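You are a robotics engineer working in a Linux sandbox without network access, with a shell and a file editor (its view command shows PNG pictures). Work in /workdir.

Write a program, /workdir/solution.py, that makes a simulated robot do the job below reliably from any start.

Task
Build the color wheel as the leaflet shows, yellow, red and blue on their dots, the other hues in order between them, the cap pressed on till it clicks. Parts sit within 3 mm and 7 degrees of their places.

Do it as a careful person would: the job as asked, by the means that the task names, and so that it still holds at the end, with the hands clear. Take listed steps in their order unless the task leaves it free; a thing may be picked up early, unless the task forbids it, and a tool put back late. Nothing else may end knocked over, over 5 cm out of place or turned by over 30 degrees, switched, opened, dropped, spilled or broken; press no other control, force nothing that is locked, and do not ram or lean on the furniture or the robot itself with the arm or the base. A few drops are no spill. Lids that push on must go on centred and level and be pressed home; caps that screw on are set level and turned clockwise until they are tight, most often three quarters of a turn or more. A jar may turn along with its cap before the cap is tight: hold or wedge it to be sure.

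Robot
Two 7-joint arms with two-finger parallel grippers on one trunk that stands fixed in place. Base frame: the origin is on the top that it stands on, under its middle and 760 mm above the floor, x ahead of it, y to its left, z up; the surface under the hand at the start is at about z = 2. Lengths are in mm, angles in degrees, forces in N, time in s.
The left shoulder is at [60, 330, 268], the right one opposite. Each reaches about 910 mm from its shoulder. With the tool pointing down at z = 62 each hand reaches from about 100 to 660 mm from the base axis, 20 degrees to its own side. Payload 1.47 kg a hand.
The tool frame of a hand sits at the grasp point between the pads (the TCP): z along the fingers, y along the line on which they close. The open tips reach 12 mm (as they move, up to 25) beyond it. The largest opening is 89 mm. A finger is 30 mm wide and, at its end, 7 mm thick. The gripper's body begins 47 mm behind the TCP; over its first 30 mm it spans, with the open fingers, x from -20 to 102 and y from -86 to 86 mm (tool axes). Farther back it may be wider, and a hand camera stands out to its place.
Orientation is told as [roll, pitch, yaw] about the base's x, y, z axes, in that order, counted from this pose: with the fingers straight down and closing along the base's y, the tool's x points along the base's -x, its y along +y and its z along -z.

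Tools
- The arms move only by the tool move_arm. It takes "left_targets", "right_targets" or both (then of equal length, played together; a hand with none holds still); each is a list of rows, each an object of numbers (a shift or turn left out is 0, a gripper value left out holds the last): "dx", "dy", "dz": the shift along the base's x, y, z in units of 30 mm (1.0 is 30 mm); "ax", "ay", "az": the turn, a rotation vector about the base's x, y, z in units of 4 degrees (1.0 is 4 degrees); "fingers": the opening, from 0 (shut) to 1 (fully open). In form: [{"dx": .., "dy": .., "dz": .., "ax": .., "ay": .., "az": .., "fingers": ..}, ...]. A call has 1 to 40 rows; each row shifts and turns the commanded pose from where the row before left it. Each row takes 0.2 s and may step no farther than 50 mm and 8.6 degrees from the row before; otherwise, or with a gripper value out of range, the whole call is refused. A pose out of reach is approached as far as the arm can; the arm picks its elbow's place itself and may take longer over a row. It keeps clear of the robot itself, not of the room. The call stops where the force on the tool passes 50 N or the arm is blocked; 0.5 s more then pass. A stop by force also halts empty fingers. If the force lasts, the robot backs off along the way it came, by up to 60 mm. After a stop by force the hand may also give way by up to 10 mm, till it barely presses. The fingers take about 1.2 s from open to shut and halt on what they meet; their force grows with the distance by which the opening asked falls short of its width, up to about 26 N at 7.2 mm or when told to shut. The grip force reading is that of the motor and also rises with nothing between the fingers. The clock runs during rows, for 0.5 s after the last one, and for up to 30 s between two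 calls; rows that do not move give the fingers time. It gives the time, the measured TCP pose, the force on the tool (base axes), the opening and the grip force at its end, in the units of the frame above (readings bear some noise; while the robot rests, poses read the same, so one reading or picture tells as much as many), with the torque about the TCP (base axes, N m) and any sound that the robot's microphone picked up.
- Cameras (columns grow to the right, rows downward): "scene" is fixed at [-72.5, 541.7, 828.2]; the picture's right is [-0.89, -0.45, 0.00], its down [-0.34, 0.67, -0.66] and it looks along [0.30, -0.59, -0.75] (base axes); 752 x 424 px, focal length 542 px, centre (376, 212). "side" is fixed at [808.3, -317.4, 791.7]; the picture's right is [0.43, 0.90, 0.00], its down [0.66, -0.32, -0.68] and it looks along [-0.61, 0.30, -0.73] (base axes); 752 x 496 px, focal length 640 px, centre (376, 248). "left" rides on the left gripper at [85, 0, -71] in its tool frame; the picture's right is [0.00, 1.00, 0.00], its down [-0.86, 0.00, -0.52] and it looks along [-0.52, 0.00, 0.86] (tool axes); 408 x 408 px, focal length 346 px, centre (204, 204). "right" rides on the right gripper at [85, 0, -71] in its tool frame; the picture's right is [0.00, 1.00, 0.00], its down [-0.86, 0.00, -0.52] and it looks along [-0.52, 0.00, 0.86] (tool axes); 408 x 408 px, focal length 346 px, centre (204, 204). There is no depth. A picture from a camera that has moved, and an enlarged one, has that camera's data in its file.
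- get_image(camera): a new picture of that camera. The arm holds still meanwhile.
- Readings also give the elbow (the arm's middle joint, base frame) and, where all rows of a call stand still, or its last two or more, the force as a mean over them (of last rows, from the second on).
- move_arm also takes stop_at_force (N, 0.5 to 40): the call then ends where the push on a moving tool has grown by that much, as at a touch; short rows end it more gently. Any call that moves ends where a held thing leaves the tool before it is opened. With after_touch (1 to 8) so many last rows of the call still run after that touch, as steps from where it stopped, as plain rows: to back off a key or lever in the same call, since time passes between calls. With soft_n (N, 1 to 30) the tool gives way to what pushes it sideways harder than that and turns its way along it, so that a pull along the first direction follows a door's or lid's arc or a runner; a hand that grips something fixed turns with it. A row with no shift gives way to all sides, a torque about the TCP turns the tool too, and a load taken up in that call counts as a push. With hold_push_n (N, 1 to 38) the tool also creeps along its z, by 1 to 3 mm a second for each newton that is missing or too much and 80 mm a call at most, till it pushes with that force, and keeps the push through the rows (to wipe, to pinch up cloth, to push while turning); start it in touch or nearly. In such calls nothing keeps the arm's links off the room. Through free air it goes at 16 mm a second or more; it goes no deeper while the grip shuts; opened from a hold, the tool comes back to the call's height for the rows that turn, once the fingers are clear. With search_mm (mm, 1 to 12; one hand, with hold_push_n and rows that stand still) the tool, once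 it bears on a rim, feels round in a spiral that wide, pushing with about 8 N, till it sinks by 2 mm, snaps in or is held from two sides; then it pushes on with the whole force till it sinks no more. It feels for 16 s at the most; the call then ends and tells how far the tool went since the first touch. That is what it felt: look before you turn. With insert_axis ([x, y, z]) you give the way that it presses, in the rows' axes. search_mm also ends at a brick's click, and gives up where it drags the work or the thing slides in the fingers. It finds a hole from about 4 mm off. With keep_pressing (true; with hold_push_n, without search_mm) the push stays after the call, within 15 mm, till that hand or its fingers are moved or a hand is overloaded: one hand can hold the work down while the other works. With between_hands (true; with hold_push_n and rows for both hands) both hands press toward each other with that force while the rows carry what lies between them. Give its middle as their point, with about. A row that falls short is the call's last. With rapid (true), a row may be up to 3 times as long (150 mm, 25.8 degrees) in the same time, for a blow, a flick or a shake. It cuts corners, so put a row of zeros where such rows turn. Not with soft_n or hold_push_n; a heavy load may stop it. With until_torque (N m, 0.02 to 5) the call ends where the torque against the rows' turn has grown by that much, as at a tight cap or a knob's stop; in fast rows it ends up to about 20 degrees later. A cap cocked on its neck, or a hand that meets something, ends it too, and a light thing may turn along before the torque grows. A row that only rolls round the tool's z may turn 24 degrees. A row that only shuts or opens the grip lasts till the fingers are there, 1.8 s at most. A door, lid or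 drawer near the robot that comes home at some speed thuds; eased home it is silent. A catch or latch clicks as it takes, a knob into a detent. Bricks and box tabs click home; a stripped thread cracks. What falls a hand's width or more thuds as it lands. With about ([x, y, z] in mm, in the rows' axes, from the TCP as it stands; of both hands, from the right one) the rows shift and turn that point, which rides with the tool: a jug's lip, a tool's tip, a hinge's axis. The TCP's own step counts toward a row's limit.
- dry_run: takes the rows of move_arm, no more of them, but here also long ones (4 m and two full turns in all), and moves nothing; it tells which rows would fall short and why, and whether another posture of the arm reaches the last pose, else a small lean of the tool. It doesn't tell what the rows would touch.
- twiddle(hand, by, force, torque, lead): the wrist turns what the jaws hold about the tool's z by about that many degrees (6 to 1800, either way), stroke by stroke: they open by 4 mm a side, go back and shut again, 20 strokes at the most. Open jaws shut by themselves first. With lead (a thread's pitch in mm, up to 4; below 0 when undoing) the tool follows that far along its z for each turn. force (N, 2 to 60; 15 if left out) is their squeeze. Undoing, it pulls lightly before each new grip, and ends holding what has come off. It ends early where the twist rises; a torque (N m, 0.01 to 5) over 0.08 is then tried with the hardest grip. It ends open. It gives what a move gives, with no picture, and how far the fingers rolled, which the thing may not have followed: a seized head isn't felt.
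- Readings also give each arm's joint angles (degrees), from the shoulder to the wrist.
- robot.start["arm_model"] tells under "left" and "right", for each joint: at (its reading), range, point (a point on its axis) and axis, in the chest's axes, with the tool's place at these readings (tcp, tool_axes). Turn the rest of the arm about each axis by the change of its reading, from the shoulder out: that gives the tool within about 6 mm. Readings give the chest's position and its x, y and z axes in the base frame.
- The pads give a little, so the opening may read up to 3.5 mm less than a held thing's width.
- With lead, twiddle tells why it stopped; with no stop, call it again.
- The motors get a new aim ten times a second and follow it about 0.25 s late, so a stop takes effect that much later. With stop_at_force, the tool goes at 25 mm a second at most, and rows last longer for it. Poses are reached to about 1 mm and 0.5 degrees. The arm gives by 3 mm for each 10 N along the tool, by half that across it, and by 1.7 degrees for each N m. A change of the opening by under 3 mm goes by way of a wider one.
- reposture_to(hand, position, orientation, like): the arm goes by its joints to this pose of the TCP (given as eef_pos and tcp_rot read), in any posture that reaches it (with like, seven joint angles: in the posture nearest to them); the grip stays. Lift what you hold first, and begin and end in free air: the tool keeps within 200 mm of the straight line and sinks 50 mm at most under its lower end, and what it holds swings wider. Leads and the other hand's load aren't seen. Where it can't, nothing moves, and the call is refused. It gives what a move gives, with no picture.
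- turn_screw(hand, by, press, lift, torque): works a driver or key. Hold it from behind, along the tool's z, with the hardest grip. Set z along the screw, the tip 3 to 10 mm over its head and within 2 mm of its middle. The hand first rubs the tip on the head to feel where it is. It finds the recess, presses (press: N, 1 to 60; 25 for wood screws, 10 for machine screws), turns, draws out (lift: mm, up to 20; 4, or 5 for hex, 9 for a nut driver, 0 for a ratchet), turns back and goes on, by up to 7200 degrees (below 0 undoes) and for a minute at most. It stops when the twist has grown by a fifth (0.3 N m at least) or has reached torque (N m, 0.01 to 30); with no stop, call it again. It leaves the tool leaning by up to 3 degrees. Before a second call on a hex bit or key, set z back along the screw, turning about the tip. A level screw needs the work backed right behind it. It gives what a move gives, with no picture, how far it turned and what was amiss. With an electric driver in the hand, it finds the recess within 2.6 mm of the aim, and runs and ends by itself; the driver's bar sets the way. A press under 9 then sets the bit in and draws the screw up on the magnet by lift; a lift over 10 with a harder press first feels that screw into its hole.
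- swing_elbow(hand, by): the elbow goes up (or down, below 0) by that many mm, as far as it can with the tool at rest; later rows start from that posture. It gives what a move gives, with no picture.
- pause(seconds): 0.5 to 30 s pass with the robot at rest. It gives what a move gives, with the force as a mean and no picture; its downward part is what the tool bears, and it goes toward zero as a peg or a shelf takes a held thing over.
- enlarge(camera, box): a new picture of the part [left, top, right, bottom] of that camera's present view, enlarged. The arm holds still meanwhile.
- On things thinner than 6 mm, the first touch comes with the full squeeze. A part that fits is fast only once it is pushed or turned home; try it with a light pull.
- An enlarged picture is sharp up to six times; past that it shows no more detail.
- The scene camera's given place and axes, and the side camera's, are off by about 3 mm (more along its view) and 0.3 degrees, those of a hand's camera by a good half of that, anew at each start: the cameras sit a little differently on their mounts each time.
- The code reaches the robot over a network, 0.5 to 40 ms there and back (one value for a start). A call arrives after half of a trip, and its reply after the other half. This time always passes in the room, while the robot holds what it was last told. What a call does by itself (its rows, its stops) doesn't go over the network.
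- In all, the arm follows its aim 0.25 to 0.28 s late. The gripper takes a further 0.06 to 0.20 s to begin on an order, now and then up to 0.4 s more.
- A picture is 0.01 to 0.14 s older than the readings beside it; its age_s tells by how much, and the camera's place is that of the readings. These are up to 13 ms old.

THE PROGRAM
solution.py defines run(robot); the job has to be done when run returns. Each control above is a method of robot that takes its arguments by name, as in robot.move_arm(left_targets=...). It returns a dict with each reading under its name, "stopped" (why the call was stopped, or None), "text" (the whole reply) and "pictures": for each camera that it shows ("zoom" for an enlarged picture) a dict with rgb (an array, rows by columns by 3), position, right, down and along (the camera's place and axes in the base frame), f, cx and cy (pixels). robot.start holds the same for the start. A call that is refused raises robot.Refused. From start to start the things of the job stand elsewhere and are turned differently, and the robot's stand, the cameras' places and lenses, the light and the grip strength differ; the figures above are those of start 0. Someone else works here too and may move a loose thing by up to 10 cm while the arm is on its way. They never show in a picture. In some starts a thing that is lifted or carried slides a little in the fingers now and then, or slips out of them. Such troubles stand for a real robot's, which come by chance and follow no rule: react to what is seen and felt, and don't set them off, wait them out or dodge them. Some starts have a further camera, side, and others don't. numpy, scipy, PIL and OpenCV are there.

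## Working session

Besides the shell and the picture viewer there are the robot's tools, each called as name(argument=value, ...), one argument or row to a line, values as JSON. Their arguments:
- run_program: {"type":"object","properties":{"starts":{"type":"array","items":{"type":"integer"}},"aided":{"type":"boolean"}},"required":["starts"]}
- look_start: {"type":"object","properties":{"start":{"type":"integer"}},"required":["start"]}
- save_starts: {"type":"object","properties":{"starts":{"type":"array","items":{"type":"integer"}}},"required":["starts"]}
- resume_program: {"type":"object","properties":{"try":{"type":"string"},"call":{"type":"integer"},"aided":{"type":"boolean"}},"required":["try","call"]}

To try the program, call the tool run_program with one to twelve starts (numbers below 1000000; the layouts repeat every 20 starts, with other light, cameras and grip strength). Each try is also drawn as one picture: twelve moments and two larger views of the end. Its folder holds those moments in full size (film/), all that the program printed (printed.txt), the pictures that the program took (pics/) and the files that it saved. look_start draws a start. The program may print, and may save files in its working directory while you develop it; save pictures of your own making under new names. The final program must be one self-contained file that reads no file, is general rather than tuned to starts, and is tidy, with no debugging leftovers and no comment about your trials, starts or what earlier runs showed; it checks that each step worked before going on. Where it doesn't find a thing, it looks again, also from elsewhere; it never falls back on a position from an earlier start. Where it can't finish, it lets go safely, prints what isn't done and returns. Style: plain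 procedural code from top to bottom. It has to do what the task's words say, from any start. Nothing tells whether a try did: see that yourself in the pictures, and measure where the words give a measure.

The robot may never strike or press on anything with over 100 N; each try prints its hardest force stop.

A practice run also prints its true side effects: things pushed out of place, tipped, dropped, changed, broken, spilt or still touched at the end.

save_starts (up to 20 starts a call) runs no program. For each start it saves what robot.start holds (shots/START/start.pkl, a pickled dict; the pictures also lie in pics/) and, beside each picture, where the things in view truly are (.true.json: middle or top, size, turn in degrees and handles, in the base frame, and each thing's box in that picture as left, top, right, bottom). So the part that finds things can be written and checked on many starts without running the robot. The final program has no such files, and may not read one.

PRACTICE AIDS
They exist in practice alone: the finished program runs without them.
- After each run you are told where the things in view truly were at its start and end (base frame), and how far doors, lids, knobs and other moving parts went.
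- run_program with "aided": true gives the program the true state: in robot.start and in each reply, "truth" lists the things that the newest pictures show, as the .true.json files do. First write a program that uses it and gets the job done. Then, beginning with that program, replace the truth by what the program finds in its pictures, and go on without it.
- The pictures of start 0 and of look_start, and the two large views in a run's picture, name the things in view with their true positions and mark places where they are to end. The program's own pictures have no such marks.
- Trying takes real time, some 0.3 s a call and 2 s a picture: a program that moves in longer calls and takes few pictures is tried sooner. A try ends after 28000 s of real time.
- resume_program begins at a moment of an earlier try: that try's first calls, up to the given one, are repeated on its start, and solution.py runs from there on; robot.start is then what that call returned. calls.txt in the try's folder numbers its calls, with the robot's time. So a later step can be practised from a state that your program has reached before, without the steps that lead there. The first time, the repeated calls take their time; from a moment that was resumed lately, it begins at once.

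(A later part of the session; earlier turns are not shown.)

View /workdir/v/a.png

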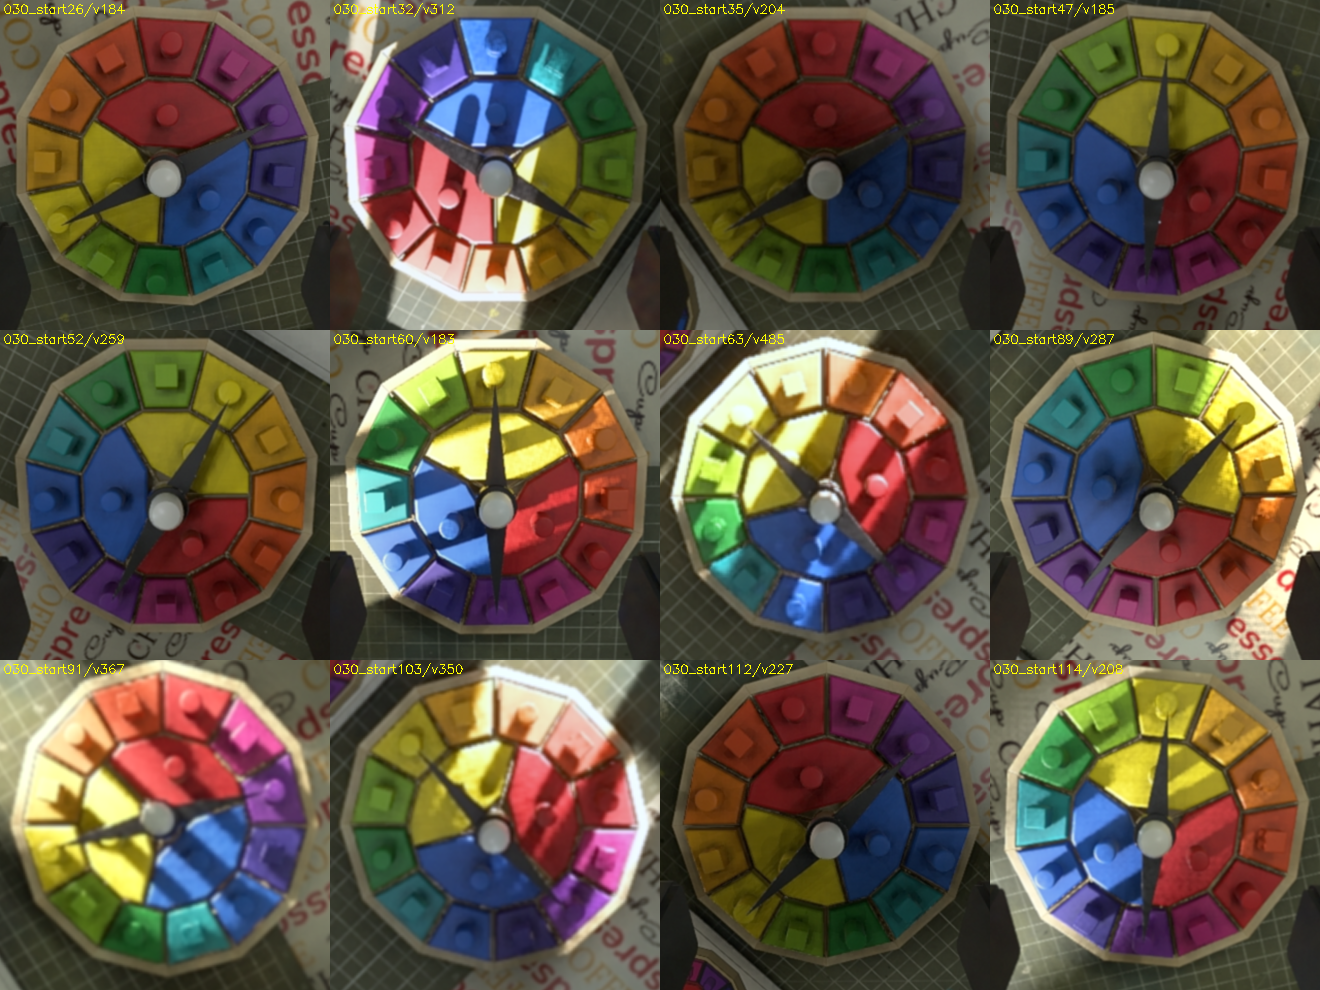

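```bash
cd /workdir && g(){ awk -v a=$2 -v b=$3 '{n=substr($1,2)+0} n>=a && n<=b' runs/030_start$1/log.txt | grep -v '] look' | grep -v '] support' | cut -c1-${4:-170}; }; g 35 640 809 | head -70
```

```text
[640 948] follow_base [267.1  60.    2.2] y-0.0 t0.1 0.82 (1.5s)
[640 948] plan amber tile left  lean 4 pitch 0 c[ 0.  0. 21.] rest None 
[648 961] take_hold True w12.2 
[653 966] held v153 True w12.2 s[47 96] n4 moved [-2.3 -0.7 -1.8  0.7 -3.9  0.5] off [-0.9 -3.3 67.4 -3.8  0.7 -0.6]
[654 966] base_in_place True 0.85 [ 0.3  0.4  0.   0.  -0.1  0.2] 
[657 968] held v155 True w12.2 s[97] n2 moved [-0.   0.   0.1  0.2 -0.  -0. ] off [-0.4  0.4 65.7  0.   0.4 -0. ]
[658 968] base_in_place True 0.87 [ 0.3  0.4  0.1 -0.  -0.   0.2] 
[661 972] held v157 True w12.2 s[93] n2 moved [-0.1  0.  -0.   0.1 -0.  -0.1] off [-0.3  0.9  9.5 -0.  -0.2  0.2]
[663 973] held v158 True w12.2 s[93] n2 moved [-0.1  0.   0.   0.1 -0.  -0. ] off [-0.1  0.1  8.5 -0.1  0.6  0.1]
[664 975] lower high 5.1 off [0.4 0.2 0.1] F[0.8 0.2 0.1] 
[666 978] lower high 5.5 off [ 0.1 -0.1  0.1] F[1.  1.2 0.9] 
[668 981] lower high 5.4 off [-0.3 -0.1  0.1] F[ 0.7  0.1 -0.5] 
[670 984] lower high 4.8 off [ 0.4  0.2 -0.3] F[0.7 0.4 1. ] 
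[672 987] lower high 5.3 off [-0.2  0.   0.1] F[0.7 0.2 0.4] 
[674 990] lower high 4.8 off [-0.1  0.3  0.1] F[0.7 0.4 1.2] 
[676 993] lower high 5.8 off [-0.  -0.5  0.1] F[1.1 2.  2.4] 
[676 993] peck False 
[680 996] held v159 True w12.2 s[98] n2 moved [ 0.   0.   0.1 -0.2 -0.   0.8] off [-0.1 -0.2 65.6 -0.  -0.2 -0.7]
[681 996] base_in_place True 0.87 [ 0.4  0.3  0.1 -0.  -0.   0.2] 
[684 1000] held v161 True w12.2 s[93] n2 moved [-0.1  0.1  0.  -0.1 -0.  -0.4] off [-0.7  0.2  9.2  0.  -0.2  0.7]
[686 1002] held v162 True w12.2 s[94] n2 moved [-0.  -0.   0.1 -0.1 -0.  -0.1] off [ 0.6  0.2  8.9 -0.  -0.  -0. ]
[687 1003] lower high 4.8 off [ 0.2  0.2 -0. ] F[-0.4  0.5  0.3] 
[689 1006] lower high 4.8 off [ 0.4 -0.  -0. ] F[0.  0.7 0.4] 
[691 1009] lower high 4.8 off [ 0.4 -0.  -0. ] F[ 0.2 -0.5 -0.5] 
[693 1012] lower high 5.4 off [-0.  -0.5 -0. ] F[0.5 1.4 0.4] 
[695 1016] lower high 1.7 off [ 0.3  0.5 -0. ] F[0.1 1.2 0.8] 
[705 1029] inspect amber tile 0.63 [325.4  26.3  20.1] y-29.6 t0.0 mid [325.4  26.3  31.2] v[163, 164] true [326.0, 26.0, 31.0] y-30.0 t0 (3.1s)
[711 1043] inspect amber tile 0.00 [339.8 250.9  11.5] y-150.8 t0.0 mid [339.8 250.9  22.6] v[165, 166] true [326.0, 26.0, 31.0] y-30.0 t0 (2.0s)
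[711 1043] locate amber tile 0.3 mm 0.5 deg [ 0.2  0.1 -0.2 -0.1  0.1] (5.5s)
[711 1043] install DONE amber tile (16.6s)
[720 1055] follow_base [267.5  60.1   2.3] y0.1 t0.1 0.83 (1.1s)
[720 1055] review astray [] 0.3/0 0.2/0 0.3/0 0.5/0 0.3/1 2.4/0 0.4/1 0.8/0 0.8/0 0.2/0 0.1/1 0.5/0 0.9/0 0.4/1 0.3/0 s[89 75 68 79 79 65 78 72 73 76 75 77 76 68 62] (3.9
[729 1075] inspect collar 0.68 [ 241.6 -337.4   10.3] y-13.8 t89.2 mid [ 241.5 -349.2   10.4] v[170, 171]  (5.7s)
[729 1075] locate collar 398.6 mm 89.1 deg  (5.7s)
[729 1075] plan collar right  lean 15 pitch 90 c[ 8. -0. 22.] rest [250.7 289.3  18.4] y-13.8 t89.2 (8.9s)
[737 1102] take_hold True w16.2 
[743 1110] held v173 True w16.2 s[90] n2 moved [-0.   0.4 -0.2 -0.   0.2  0.2] off [-15.5 229.2  68.6  66.2 -71.7  71.6]
[746 1114] held v174 True w16.2 s[93] n2 moved [ 0.   0.  -0.  -0.   0.2  0.1] off [-16.2 230.1   3.   66.6 -72.   71.1]
[748 1117] lower high 10.1 off [10.1 -0.7  0. ] F[0.1 0.4 0.7] 
[751 1121] put_aside [251.  289.8  18.3] y168.2 t89.3 
[761 1138] inspect collar 0.73 [250.3 290.3  18.6] y-177.8 t90.5 mid [250.1 278.5  18.5] v[175, 176]  (5.6s)
[761 1138] locate collar 207.2 mm 89.6 deg  (5.7s)
[761 1138] plan collar left  lean 45 pitch 45 c[-14.   0.  20.] rest None (2.5s)
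[769 1160] take_hold True w15.6 
[774 1168] held v178 True w15.6 s[81 96] n4 moved [ 1.9 -0.2 -1.6 -0.6 -0.4  0.4] off [  1.3  -2.1  59.9   0.7   0.6 120.4]
[775 1168] base_in_place True 0.86 [ 0.2 -0.3 -0.2 -0.1  0.1  0.4] 
[778 1170] held v180 True w15.6 s[96] n2 moved [ 0.  -0.  -0.  -0.2  0.   0. ] off [ -0.4  -0.8  47.3   0.1   0.  120.3]
[780 1172] held v181 True w15.6 s[93] n2 moved [ 0.  -0.  -0.  -0.2  0.  -0. ] off [  0.5   0.7  47.2   0.2   0.1 119.9]
[781 1173] lower high 26.2 off [-0.  -0.8 -0.1] F[ 0.2 -0.6  0.2] 
[783 1176] lower high 26.0 off [-0.3  0.3 -0.1] F[0.3 0.5 0.5] 
[785 1178] lower high 25.5 off [0.  0.2 0. ] F[1.  0.8 0.7] 
[785 1178] peck False 
[785 1178] onto_pin False high 25.5 
[789 1182] held v182 True w15.6 s[91] n2 moved [-0.3  0.  -0.3 -0.  -0.  -0.1] off [-0.4  0.  60.8 -0.   0.1 60.2]
[790 1182] base_in_place True 0.89 [-0.4 -0.7 -0.2  0.   0.1  0.4] 
[793 1185] held v184 True w15.6 s[88] n2 moved [ 0.1 -0.   0.  -0.1 -0.  -0. ] off [-0.6 -0.1 46.8  0.1  0.1 60.4]
[794 1186] lower high 25.8 off [-0.9  0.1  0.3] F[ 0.2 -0.1  1.1] 
[796 1189] lower high 25.9 off [ 0.7  0.2 -0.2] F[-0.1 -0.3 -0.2] 
[798 1191] lower high 25.4 off [-0.5 -0.8  0.4] F[-0.2  0.4  0.7] 
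[798 1191] peck False 
[799 1199]    ! move_arm stopped in row 5 (left hand): it sank and bears again, or is held from two sides; the commanded pose is now th [] None None
[799 1199] onto_pin True high -4.4 
[809 1215] inspect collar 0.76 [267.6  60.2  24.5] y-18.9 t0.0 mid [267.6  60.2  36.3] v[185, 186]  (9.1s)
[809 1215] locate collar 0.8 mm 0.1 deg [ 0.   0.1 -0.8 -0.1  0. ] (9.1s)
[809 1215] install DONE collar (33.3s)
```

```bash
cd /workdir && g(){ awk -v a=$2 -v b=$3 '{n=substr($1,2)+0} n>=a && n<=b' runs/030_start$1/log.txt | grep -v '] look' | grep -v '] support' | cut -c1-${4:-170}; }; g 35 590 639 | tail -12; echo; grep -E 'pointer|swivel' runs/030_start89/log.txt | grep -v support | cut -c1-150 | sed -n '4,5p;21,27p'; echo;  grep -E 'pointer|swivel' runs/030_start103/log.txt | cut -c1-150 | sed -n '4p;9,13p'; echo; grep -E 'collar' runs/030_start91/log.txt | cut -c1-150| sed -n '4p;8,11p';  grep -E '(inspect|locate|plan) amber' runs/030_start91/log.txt | cut -c1-150| sed -n '4,16p'
```

```text
[592 876] inspect amber tile 0.84 [338.8 250.6  10. ] y-150.7 t0.1 mid [338.8 250.7  21.2] v[138, 139] true [339.0, 251.0, 21.0] y-151.0 t0 
[592 876] locate amber tile 224.9 mm 120.7 deg  
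[592 876] plan amber tile left  lean 0 pitch 0 c[ 0.  0. 21.] rest None 
[600 890] take_hold True w11.9 
[606 899] held v141 True w11.9 s[93] n2 moved [ 0.  -0.  -0.2 -0.1  0.  -0.2] off [ 0.2 -0.1 66.   0.1  0.1  0.5]
[607 899] base_in_place True 0.77 [-0.1 -1.1  0.9  0.1  0.1 -0.3] 
[610 904] held v143 True w11.9 s[96] n2 moved [ 0.  -0.1 -0.1 -0.1  0.   0.2] off [-0.1 -1.3  9.5  0.1  0.2 -0.5]
[612 905] held v144 True w11.9 s[96] n2 moved [ 0.  -0.  -0.1 -0.1  0.   0.1] off [ 0.   0.3  9.6  0.1  0.3 -0.1]
[613 907] lower high 0.5 off [ 0.1  0.1 -0.1] F[-1.   0.1  0.1] 
[623 918] inspect amber tile 0.53 [327.5  28.4  20.6] y-30.5 t4.3 mid [328.2  28.1  31.7] v[145, 146] true [325.0, 27.0, 31.0] y-30.0 t0 (3.4s)
[629 931] inspect amber tile 0.05 [379.  250.5   2. ] y179.9 t0.0 mid [379.  250.5  13.1] v[147, 148] true [325.0, 27.0, 31.0] y-30.0 t0 (2.4s)
[629 931] locate amber tile 3.1 mm 4.3 deg [ 0.9  2.9  0.2 -0.8  4.2] (6.2s)

[812 1227] inspect pointer 0.34 [262.9 -67.3  21.5] y115.3 t0.0 mid [262.9 -67.3  26.9] v[186, 187]  (5.3s)
[812 1227] inspect pointer 0.34 [262.9 -67.3  21.5] y115.3 t0.0 mid [262.9 -67.3  26.9] v[186, 187]  (12.3s)
[1060 1762] inspect pointer 0.58 [240.1 -69.4  48.4] y-68.1 t0.2 mid [240.1 -69.4  53.8] v[262, 263]  (6.6s)
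[1060 1762] locate pointer 0.2 mm 21.2 deg [ 0.   0.2  0.2 -1.3  0.1] (291.2s)
[1069 1781] plan pointer left  lean 0 pitch 0 c[ 0.  0. 11.] rest None 
[1082 1803] swivel  
[1092 1817] inspect pointer 0.77 [239.9 -69.8  48.6] y-87.0 t0.1 mid [239.9 -69.8  54. ] v[268, 269]  (6.4s)
[1092 1817] locate pointer 0.7 mm 2.3 deg [ 0.5 -0.2  0.5 -1.1  0.1] (6.4s)
[1092 1817] install DONE pointer (303.9s)

[857 1345] inspect pointer 0.54 [267.7  59.7  49.4] y-7.3 t0.1 mid [267.7  59.7  54.8] v[215, 216]  (8.9s)
[883 1430] locate pointer 0.8 mm 7.2 deg [ 0.7 -0.3  0.3 -0.1 -0.1] (55.5s)
[894 1453] plan pointer left  lean 0 pitch 0 c[ 0.  0. 11.] rest None 
[903 1468] swivel  
[913 1479] inspect pointer 0.65 [267.1  59.3  48.3] y-1.9 t0.1 mid [267.1  59.3  53.7] v[229, 230]  (6.2s)
[929 1529] inspect pointer 0.37 [ 364.8 -342.9    3.2] y96.4 t0.0 mid [ 364.8 -342.9    8.6] v[233, 234]  (4.9s)

[1042 1690] inspect collar 0.55 [235.3 -34.   25.7] y-7.3 t5.5 mid [235.9 -33.   37.4] v[258, 259]  (10.2s)
[1060 1754] locate collar 1.9 mm 5.5 deg [ 0.1 -1.8  0.6 -5.1  2.1] (48.7s)
[1070 1774] plan collar right  lean 6 pitch 0 c[ 0.  0. 18.] rest None (2.8s)
[1126 1850] inspect collar 0.72 [238.3 -31.9  24.5] y-113.2 t1.0 mid [238.3 -31.7  36.3] v[281, 282]  (7.0s)
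[1126 1850] locate collar 1.1 mm 1.0 deg [ 0.6 -0.6 -0.7 -0.6 -0.9] (7.0s)
[828 1300] inspect amber tile 0.46 [282.5 -79.9  19.6] y-45.5 t0.0 mid [282.5 -79.9  30.8] v[200, 201] true [283.0, -80.0, 31.0] y-46.0 t0 (3.9s)
[838 1321] inspect amber tile 0.00 [324.9 160.2  11.3] y-7.3 t0.0 mid [324.9 160.2  22.4] v[202, 203] true [283.0, -80.0, 31.0] y-46.0 t0 (2.0s)
[901 1434] inspect amber tile 0.60 [282.2 -78.6  20.7] y-45.9 t0.0 mid [282.1 -78.6  31.8] v[221, 222] true [283.0, -80.0, 31.0] y-46.0 t0 (3.7s)
[901 1434] inspect amber tile 0.60 [282.2 -78.6  20.7] y-45.9 t0.0 mid [282.1 -78.6  31.8] v[221, 222] true [283.0, -80.0, 31.0] y-46.0 t0 (7.2s)
[901 1434] locate amber tile 1.9 mm 0.4 deg [-1.7  0.6  0.6 -0.   0. ] (114.6s)
[916 1455] inspect amber tile 0.51 [283.7 -77.   20.7] y-45.5 t0.0 mid [283.7 -77.   31.9] v[226, 227] true [283.0, -80.0, 31.0] y-46.0 t0 (4.1s)
[928 1491] inspect amber tile 0.54 [284.3 -77.   20.3] y-45.7 t0.0 mid [284.3 -77.   31.4] v[230, 231] true [283.0, -80.0, 31.0] y-46.0 t0 (3.0s)
[928 1491] inspect amber tile 0.54 [284.3 -77.   20.3] y-45.7 t0.0 mid [284.3 -77.   31.4] v[230, 231] true [283.0, -80.0, 31.0] y-46.0 t0 (6.3s)
[928 1491] locate amber tile 3.4 mm 0.3 deg [-1.3  3.2  0.3 -0.1  0. ] (29.3s)
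[928 1491] plan amber tile left  lean 0 pitch 0 c[ 0.  0. 21.] rest None 
[964 1543] inspect amber tile 0.56 [283.1 -81.   20.4] y-45.4 t0.0 mid [283.1 -81.   31.6] v[236, 237] true [282.0, -80.0, 31.0] y-44.0 t0 (4.3s)
[976 1580] inspect amber tile 0.55 [283.4 -81.5  21.2] y-45.6 t3.3 mid [282.8 -81.1  32.4] v[240, 241] true [282.0, -80.0, 31.0] y-44.0 t0 (3.6s)
[976 1580] inspect amber tile 0.55 [283.4 -81.5  21.2] y-45.6 t3.3 mid [282.8 -81.1  32.4] v[240, 241] true [282.0, -80.0, 31.0] y-44.0 t0 (7.2s)
```

```bash
cd /workdir; ls; wc -l src/*
```

```text
an.py
an2.py
build.py
calshape.py
dbg.py
dev.py
e1.py
e2.py
e3.py
ed.py
ends.py
geo.py
kin.py
lg.sh
lg2.sh
lib0.py
lib1.py
mont.py
mont2.py
pics
runs
shots
solution.py
src
src_bak5
src_bak6
src_bak7
src_bak8
start0
sv.py
t1.py
t10.py
t11.py
t12.py
t13.py
t14.py
t15.py
t16.py
t17.py
t18.py
t19.py
t2.py
t20.py
t21.py
t22.py
t23.py
t24.py
t25.py
t26.py
t27.py
t28.py
t29.py
t3.py
t30.py
t31.py
t32.py
t33.py
t34.py
t35.py
t36.py
t37.py
t38.py
t39.py
t4.py
t40.py
t41.py
t42.py
t43.py
t44.py
t45.py
t46.py
t47.py
t48.py
t49.py
t5.py
t50.py
t51.py
t52.py
t53.py
t54.py
t6.py
t7.py
t8.py
t9.py
v
x1.py
x2.py
x3.py
x4.py
x5.py
   58 src/p0_head.py
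  116 src/p1_shapes.py
  214 src/p2_vision.py
  319 src/p3_find.py
  315 src/p4_arm.py
  180 src/p5_table.py
  148 src/p6_plan.py
  314 src/p7_job.py
 1664 total
```

```bash
cd /workdir; cat src/p7_job.py
```

```text
# ---------------------------------------------------------------- moving a part

# Ways in which a part may have slid between the pads: along them, down, and turned about the grip or the upright.
SLIDES = sorted([(along, 0, down, 0, pitch, 0) for along in (0, -6, 6) for down in (0, -5) for pitch in (0, -18, 18)]
                + [(0, 0, 0, 0, 0, side * yaw) for yaw in range(6, 31, 6) for side in (1, -1)], key=np.count_nonzero)


def feel(hand, goal, force=4):
    """Moves to a pose, slowly at the end, till something is touched. Gives the mm that were left."""
    way = goal[:3, 3] - tool(hand)[:3, 3]
    near = shift(*-unit(way) * 14) @ goal
    if np.linalg.norm(way) < 18 or not drive(hand, [near], 4, rest=0, stop_at_force=force):
        drive(hand, [goal], 1.5, stop_at_force=force)
    return (goal[:3, 3] - tool(hand)[:3, 3]) @ unit(way)


def holds(hand, part):
    handle = HANDLES[part['handle']]
    return abs(reading(hand, 'width') - handle.width) < (handle.opening - handle.width + 1) / 2


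def carried(hand):
    """The pose of the part in a hand."""
    return tool(hand) @ HELD[hand]['held']


def let_go(hand, part):
    """Opens the fingers just enough and draws back."""
    if holds(hand, part) or reading(hand, 'width') > 2:
        set_fingers(hand, max(HANDLES[part['handle']].width, reading(hand, 'width')) + 6)
    if HELD[hand]:
        part['pose'], HELD[hand] = carried(hand), None
    drive(hand, [backed(tool(hand), 20)], 5, rest=0)
    drive(hand, [shift(z=45) @ tool(hand)], 20)


def take_hold(hand, part, grip):
    """Checks that a part is still there and grips it. Gives whether it is held."""
    make_room(hand)
    if not travel(hand, backed(part['pose'] @ grip, APPROACH), HANDLES[part['handle']].opening):
        WORLD['failed'].append((hand, part['pose'] @ grip))
        return False
    view, others = take_view(hand, middle(part), close_up(part) - 15), hiding(part)
    pose, _ = settle(part['views'] + [view], part, part['pose'], (2, 1.5, 1, .7), others)
    if support([view], part, pose, others) < .5 * support(part['views'], part, pose, others):
        WORLD['failed'].append((hand, part['pose'] @ grip))
        return False
    part['pose'] = shift(z=footing(part, pose)[0]) @ pose
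    goal = part['pose'] @ grip
    drive(hand, [backed(goal, 40)], 20, rest=1)
    short = feel(hand, goal)
    if short > 1.5:
        drive(hand, [backed(tool(hand), 1)])
    if short < 6:
        set_fingers(hand, 0)
    if short >= 6 or not holds(hand, part):
        WORLD['failed'].append((hand, goal))
        let_go(hand, part)
        return False
    part.update(held=inverse(tool(hand)) @ part['pose'], origin=part['pose'], pose=None)
    HELD[hand], WORLD['picked'] = part, tool(hand)[:3, 3]
    return True


def lift(hand, part):
    drive(hand, [backed(tool(hand), 14)], 4, rest=0)
    drive(hand, [shift(z=max(85 - lowest(part, carried(hand)), 0)) @ tool(hand)], 20, rest=1)


def measure_held(hand, part):
    """Looks how a part sits in the fingers, where it may have slid. Gives whether it was seen there."""
    def fitted(guess, play, reaches):
        pose = fit([view], part['shape'], guess, None if part['on_pin'] else part['paint'], play, reaches, axes=pads)[0]
        return pose, support([view], dict(part, paint=None), pose)

    view = take_view(hand, middle(part, carried(hand)), close_up(part) - 20)
    if not holds(hand, part):
        return False
    closing, up = tool(hand)[:3, 1], backed(tool(hand), 1)[:3, 3] - tool(hand)[:3, 3]
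    pads = frame(np.array([np.cross(closing, up), closing, up]).T, place(tool(hand), [(0, 0, 20)])[0])
    pose, best = fitted(carried(hand), (.3, 1.5, .5, 1, .4, 3), (2, 1.5, 1, .7, .7))
    for slide in SLIDES:
        if best > .85:
            break
        guess = pads @ untwist(slide) @ inverse(pads) @ carried(hand)
        slid, share = fitted(guess, (2, 1.5, 3, 2, 6, 8), (4, 3, 2, 1.5, 1, .7, .7))
        share -= .05 + .03 * np.count_nonzero(slide)
        if share > best:
            pose, best = slid, share
    if best > .56:
        part['held'] = inverse(tool(hand)) @ pose
    return best > .56


def base_in_place(hand, part):
    """Whether a hand over the base sees it where it was."""
    others = hiding() + [moved_faces(carried(hand), planes) for planes in part['shape']['faces']]
    pose, share = fit([take_view(hand)], BASE, WORLD['base'], None, (2, 2, .5, .2, .2, 1.5), (3, 2, 1.5, 1, 1), others)
    off = twist(inverse(WORLD['base']) @ pose)
    return share > .5 and np.linalg.norm(off[:2]) < 1.1 and abs(off[5]) < .9


def hover(hand, part, targets):
    """Carries a part over the easiest of the targets, turned in any way that leaves it alike. Gives that one, or None."""
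    handle, maps = HANDLES[part['handle']], obstacles(brush=1)
    spins = TURNS[::handle.alike // 15]
    poses = np.concatenate([target @ spins for target, _ in targets])
    tools = poses @ inverse(part['held'])
    costs = ease(hand, tools, handle.width + 6, maps, -1) + np.repeat([extra for _, extra in targets], len(spins))
    costs += np.abs(postures(hand, tools)[0][:, 6] - reading(hand, 'joint angles')[6]) / 200
    for index in costs.argsort()[:min(5, np.isfinite(costs).sum())]:
        if travel(hand, shift(z=PIN_TOP + 20 - lowest(part, poses[index])) @ tools[index]):
            return poses[index]
        WORLD['failed'].append((hand, tools[index]))
    return None


def line_up(hand, part, wanted):
    """Brings a held part to a pose by sight, coming from above. Gives whether it is still seen in the fingers."""
    for tries in range(4):
        goal = wanted @ inverse(part['held'])
        if tries == 0:
            drive(hand, [shift(z=max(tool(hand)[2, 3] - goal[2, 3], 0)) @ goal], rest=0)
        drive(hand, [goal], 5, stop_at_force=4)
        if not measure_held(hand, part):
            return False
        off = twist(inverse(wanted) @ carried(hand))
        if np.linalg.norm(off[:2]) < .7 + .15 * tries and abs(off[2]) < 3 and np.linalg.norm(off[3:]) < 2:
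            break
    return True


def raised(pose, height):
    """A pose moved along the base's pin, which need not stand quite upright."""
    return shift(*height * WORLD['base'][:3, 2]) @ pose


def lower(hand, target, force=4):
    """Lowers a held part by touch. Gives the mm that it stays above the target."""
    feel(hand, raised(tool(hand), target[2, 3] - 1.5 - carried(hand)[2, 3]), force)
    return carried(hand)[2, 3] - target[2, 3]


def peck(hand, target, seated, force, times):
    """Lowers a held part, lifting it a little and aiming anew where it meets an edge. Gives whether it got so near the target."""
    high = lower(hand, target, force)
    for _ in range(times):
        if high > seated and holds(hand, HELD[hand]):
            drive(hand, [raised(tool(hand), 2.5), raised(target, high + 3.5) @ inverse(HELD[hand]['held'])], 2, rest=1)
            high = lower(hand, target, force)
    return high <= seated


def onto_pin(hand, target, may_search):
    """Lowers a held part over the pin, as a last resort feeling round for its tip. Gives whether it is on."""
    seated = max(WORLD['base'][2, 3] + PIN_TOP - 8 - target[2, 3], 3)
    if not peck(hand, target, seated, 9, 2) and may_search and holds(hand, HELD[hand]):
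        call('move_arm', **{hand + '_targets': [{'dx': 0.}] * 5}, hold_push_n=8, search_mm=4, insert_axis=[0, 0, -1])
    return carried(hand)[2, 3] - target[2, 3] <= seated


def clicked():
    """Whether the cap was heard to snap on, and not to pop off since."""
    return max(ROBOT['sounds'].rfind(sound) for sound in ('snap', 'click')) > ROBOT['sounds'].rfind('pop')


def press(hand, forces):
    """Pushes down, a little harder each time, till the cap clicks."""
    for force in forces:
        if not clicked():
            drive(hand, [shift(z=-2 - .5 * force) @ tool(hand)], 1, stop_at_force=force)


def put_aside(hand, part, rest=None):
    """Sets a held part down at the pose given, else on a free spot or where it was picked up, else where it is."""
    if holds(hand, part):
        poses = [rest] if rest is not None else np.concatenate(rests(part, [np.eye(4), part['origin']]))
        target = hover(hand, part, [(pose, 0) for pose in poses] + [(part['origin'], 30)])
        if target is not None and measure_held(hand, part):
            line_up(hand, part, shift(z=10) @ target)
        if holds(hand, part):
            lower(hand, shift(z=-lowest(part, carried(hand))) @ carried(hand))
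    let_go(hand, part)


def put_home(hand, part):
    """Takes a held part to its place in the wheel and lowers it there. Gives whether it went in."""
    trust_base = False
    for tries in range(5):
        target, held = hover(hand, part, homes(part)), part['held']
        if target is None or not measure_held(hand, part):
            return False
        slide = twist(inverse(held) @ part['held'])
        if not trust_base and not base_in_place(hand, part):
            follow_base([OTHER[hand]])
            make_room(hand)
            trust_base = tries > 0
        elif tries > 1 or np.linalg.norm(slide) < 5:
            entry, trust_base = WORLD['base'][2, 3] + (PIN_TOP if part['on_pin'] else RIM) + 4, False
            if not line_up(hand, part, raised(target, entry - target[2, 3])):
                return False
            if onto_pin(hand, target, tries > 0) if part['on_pin'] else peck(hand, target, 2, 4, 6):
                if part['kind'] == 'cap':
                    press(hand, (9, 13))
                return True
            drive(hand, [raised(tool(hand), entry + 15 - carried(hand)[2, 3])], 5)
    return False


def press_cap(part):
    """Pushes on the cap with shut fingertips."""
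    poses = part['pose'] @ shift(z=part['shape']['corners'][:, 2].max() + fingertip(0) + 30) @ TURNS @ DOWN
    costs = {hand: ease(hand, poses, 0, obstacles()) for hand in SIDES}
    hand = min(SIDES, key=lambda hand: costs[hand].min())
    goal = poses[costs[hand].argmin()]
    make_room(hand)
    set_fingers(hand, 0)
    if travel(hand, goal):
        feel(hand, shift(z=-33) @ goal)
        press(hand, (10, 16, 22, 28))
        drive(hand, [goal], 10)
    WORLD['failed'].append((hand, goal))


def swivel(hand, part):
    """Turns the held pointer on the pin till it points as on the leaflet."""
    home = WORLD['base'] @ part['home']
    yaw = (twist(inverse(carried(hand)) @ home)[5] + 90) % 180 - 90
    steps = [home @ turn(z=angle) @ inverse(home) @ tool(hand) for angle in np.linspace(0, yaw, int(abs(yaw) / 4) + 2)[1:]]
    drive(hand, steps, stop_at_force=8)


def move(part, only_turn):
    """Makes one try to bring a located part home, or to where it can be gripped better. Gives whether it was let go at home."""
    way = plan(part)
    if way is None:
        return False
    hand, part['pose'], part['handle'], grip, rest = way
    if part['kind'] == 'cap':
        ROBOT['sounds'] = ''
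    if not take_hold(hand, part, grip):
        return False
    if only_turn:
        swivel(hand, part)
    else:
        lift(hand, part)
        if rest is not None or not put_home(hand, part):
            put_aside(hand, part, rest)
            return False
    let_go(hand, part)
    return True


def install(part):
    """Brings a part home, trying anew till it is seen to be there."""
    part['done'], placed, is_cap = False, False, part['kind'] == 'cap'
    for attempt in range(12):
        if attempt in (4, 8):
            resurvey()
        locate(part)
        if placed and not at_home(part, part['pose']):
            follow_base(nearest_first(WORLD['base'][:3, 3])[:1])
        distance = misplacement(part, part['pose'])[0]
        if is_cap and distance < 4 and not clicked():
            press_cap(part)
        elif at_home(part, part['pose']):
            part['done'] = True
            return
        elif not (is_cap and clicked() and distance < 10):
            placed = move(part, part['kind'] == 'pointer' and distance < 3)
    raise Stuck(f"the {part['name']} could not be put in its place")


def review():
    """Looks over the wheel. Gives the parts that were put in but are not seen to be in their places."""
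    views, astray = follow_base(nearest_first(WORLD['base'][:3, 3])[:1]), []
    for part in WORLD['parts']:
        if part['done'] and part['kind'] != 'collar':
            pose, share = settle(views, part, part['pose'], others=hiding(part))
            if share < .45 or not at_home(part, pose):
                astray.append(part)
    return astray


def stand_clear():
    """Sets down what is still held and takes both hands away."""
    for hand in sorted(SIDES, key=lambda hand: HELD[hand] is None):
        if HELD[hand]:
            put_aside(hand, HELD[hand])
        park(hand)


def assemble(parts):
    """Puts parts in, then looks over the wheel and puts right what has shifted."""
    for may_review in (True, True, False):
        for part in parts:
            install(part)
        parts = review() if may_review and parts else []


def build(robot):
    begin(robot)
    assemble(WORLD['parts'][:-3])
    assemble(WORLD['parts'][-3:])


def run(robot):
    for step in (lambda: build(robot), stand_clear):
        try:
            step()
        except (Stuck, robot.Refused) as reason:
            print(f'Stopped: {reason}.')
    missing = [part['name'] for part in WORLD['parts'] if not part['done']]
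    print(f"Not done: {', '.join(missing)}." if missing else 'The color wheel is built.')
```

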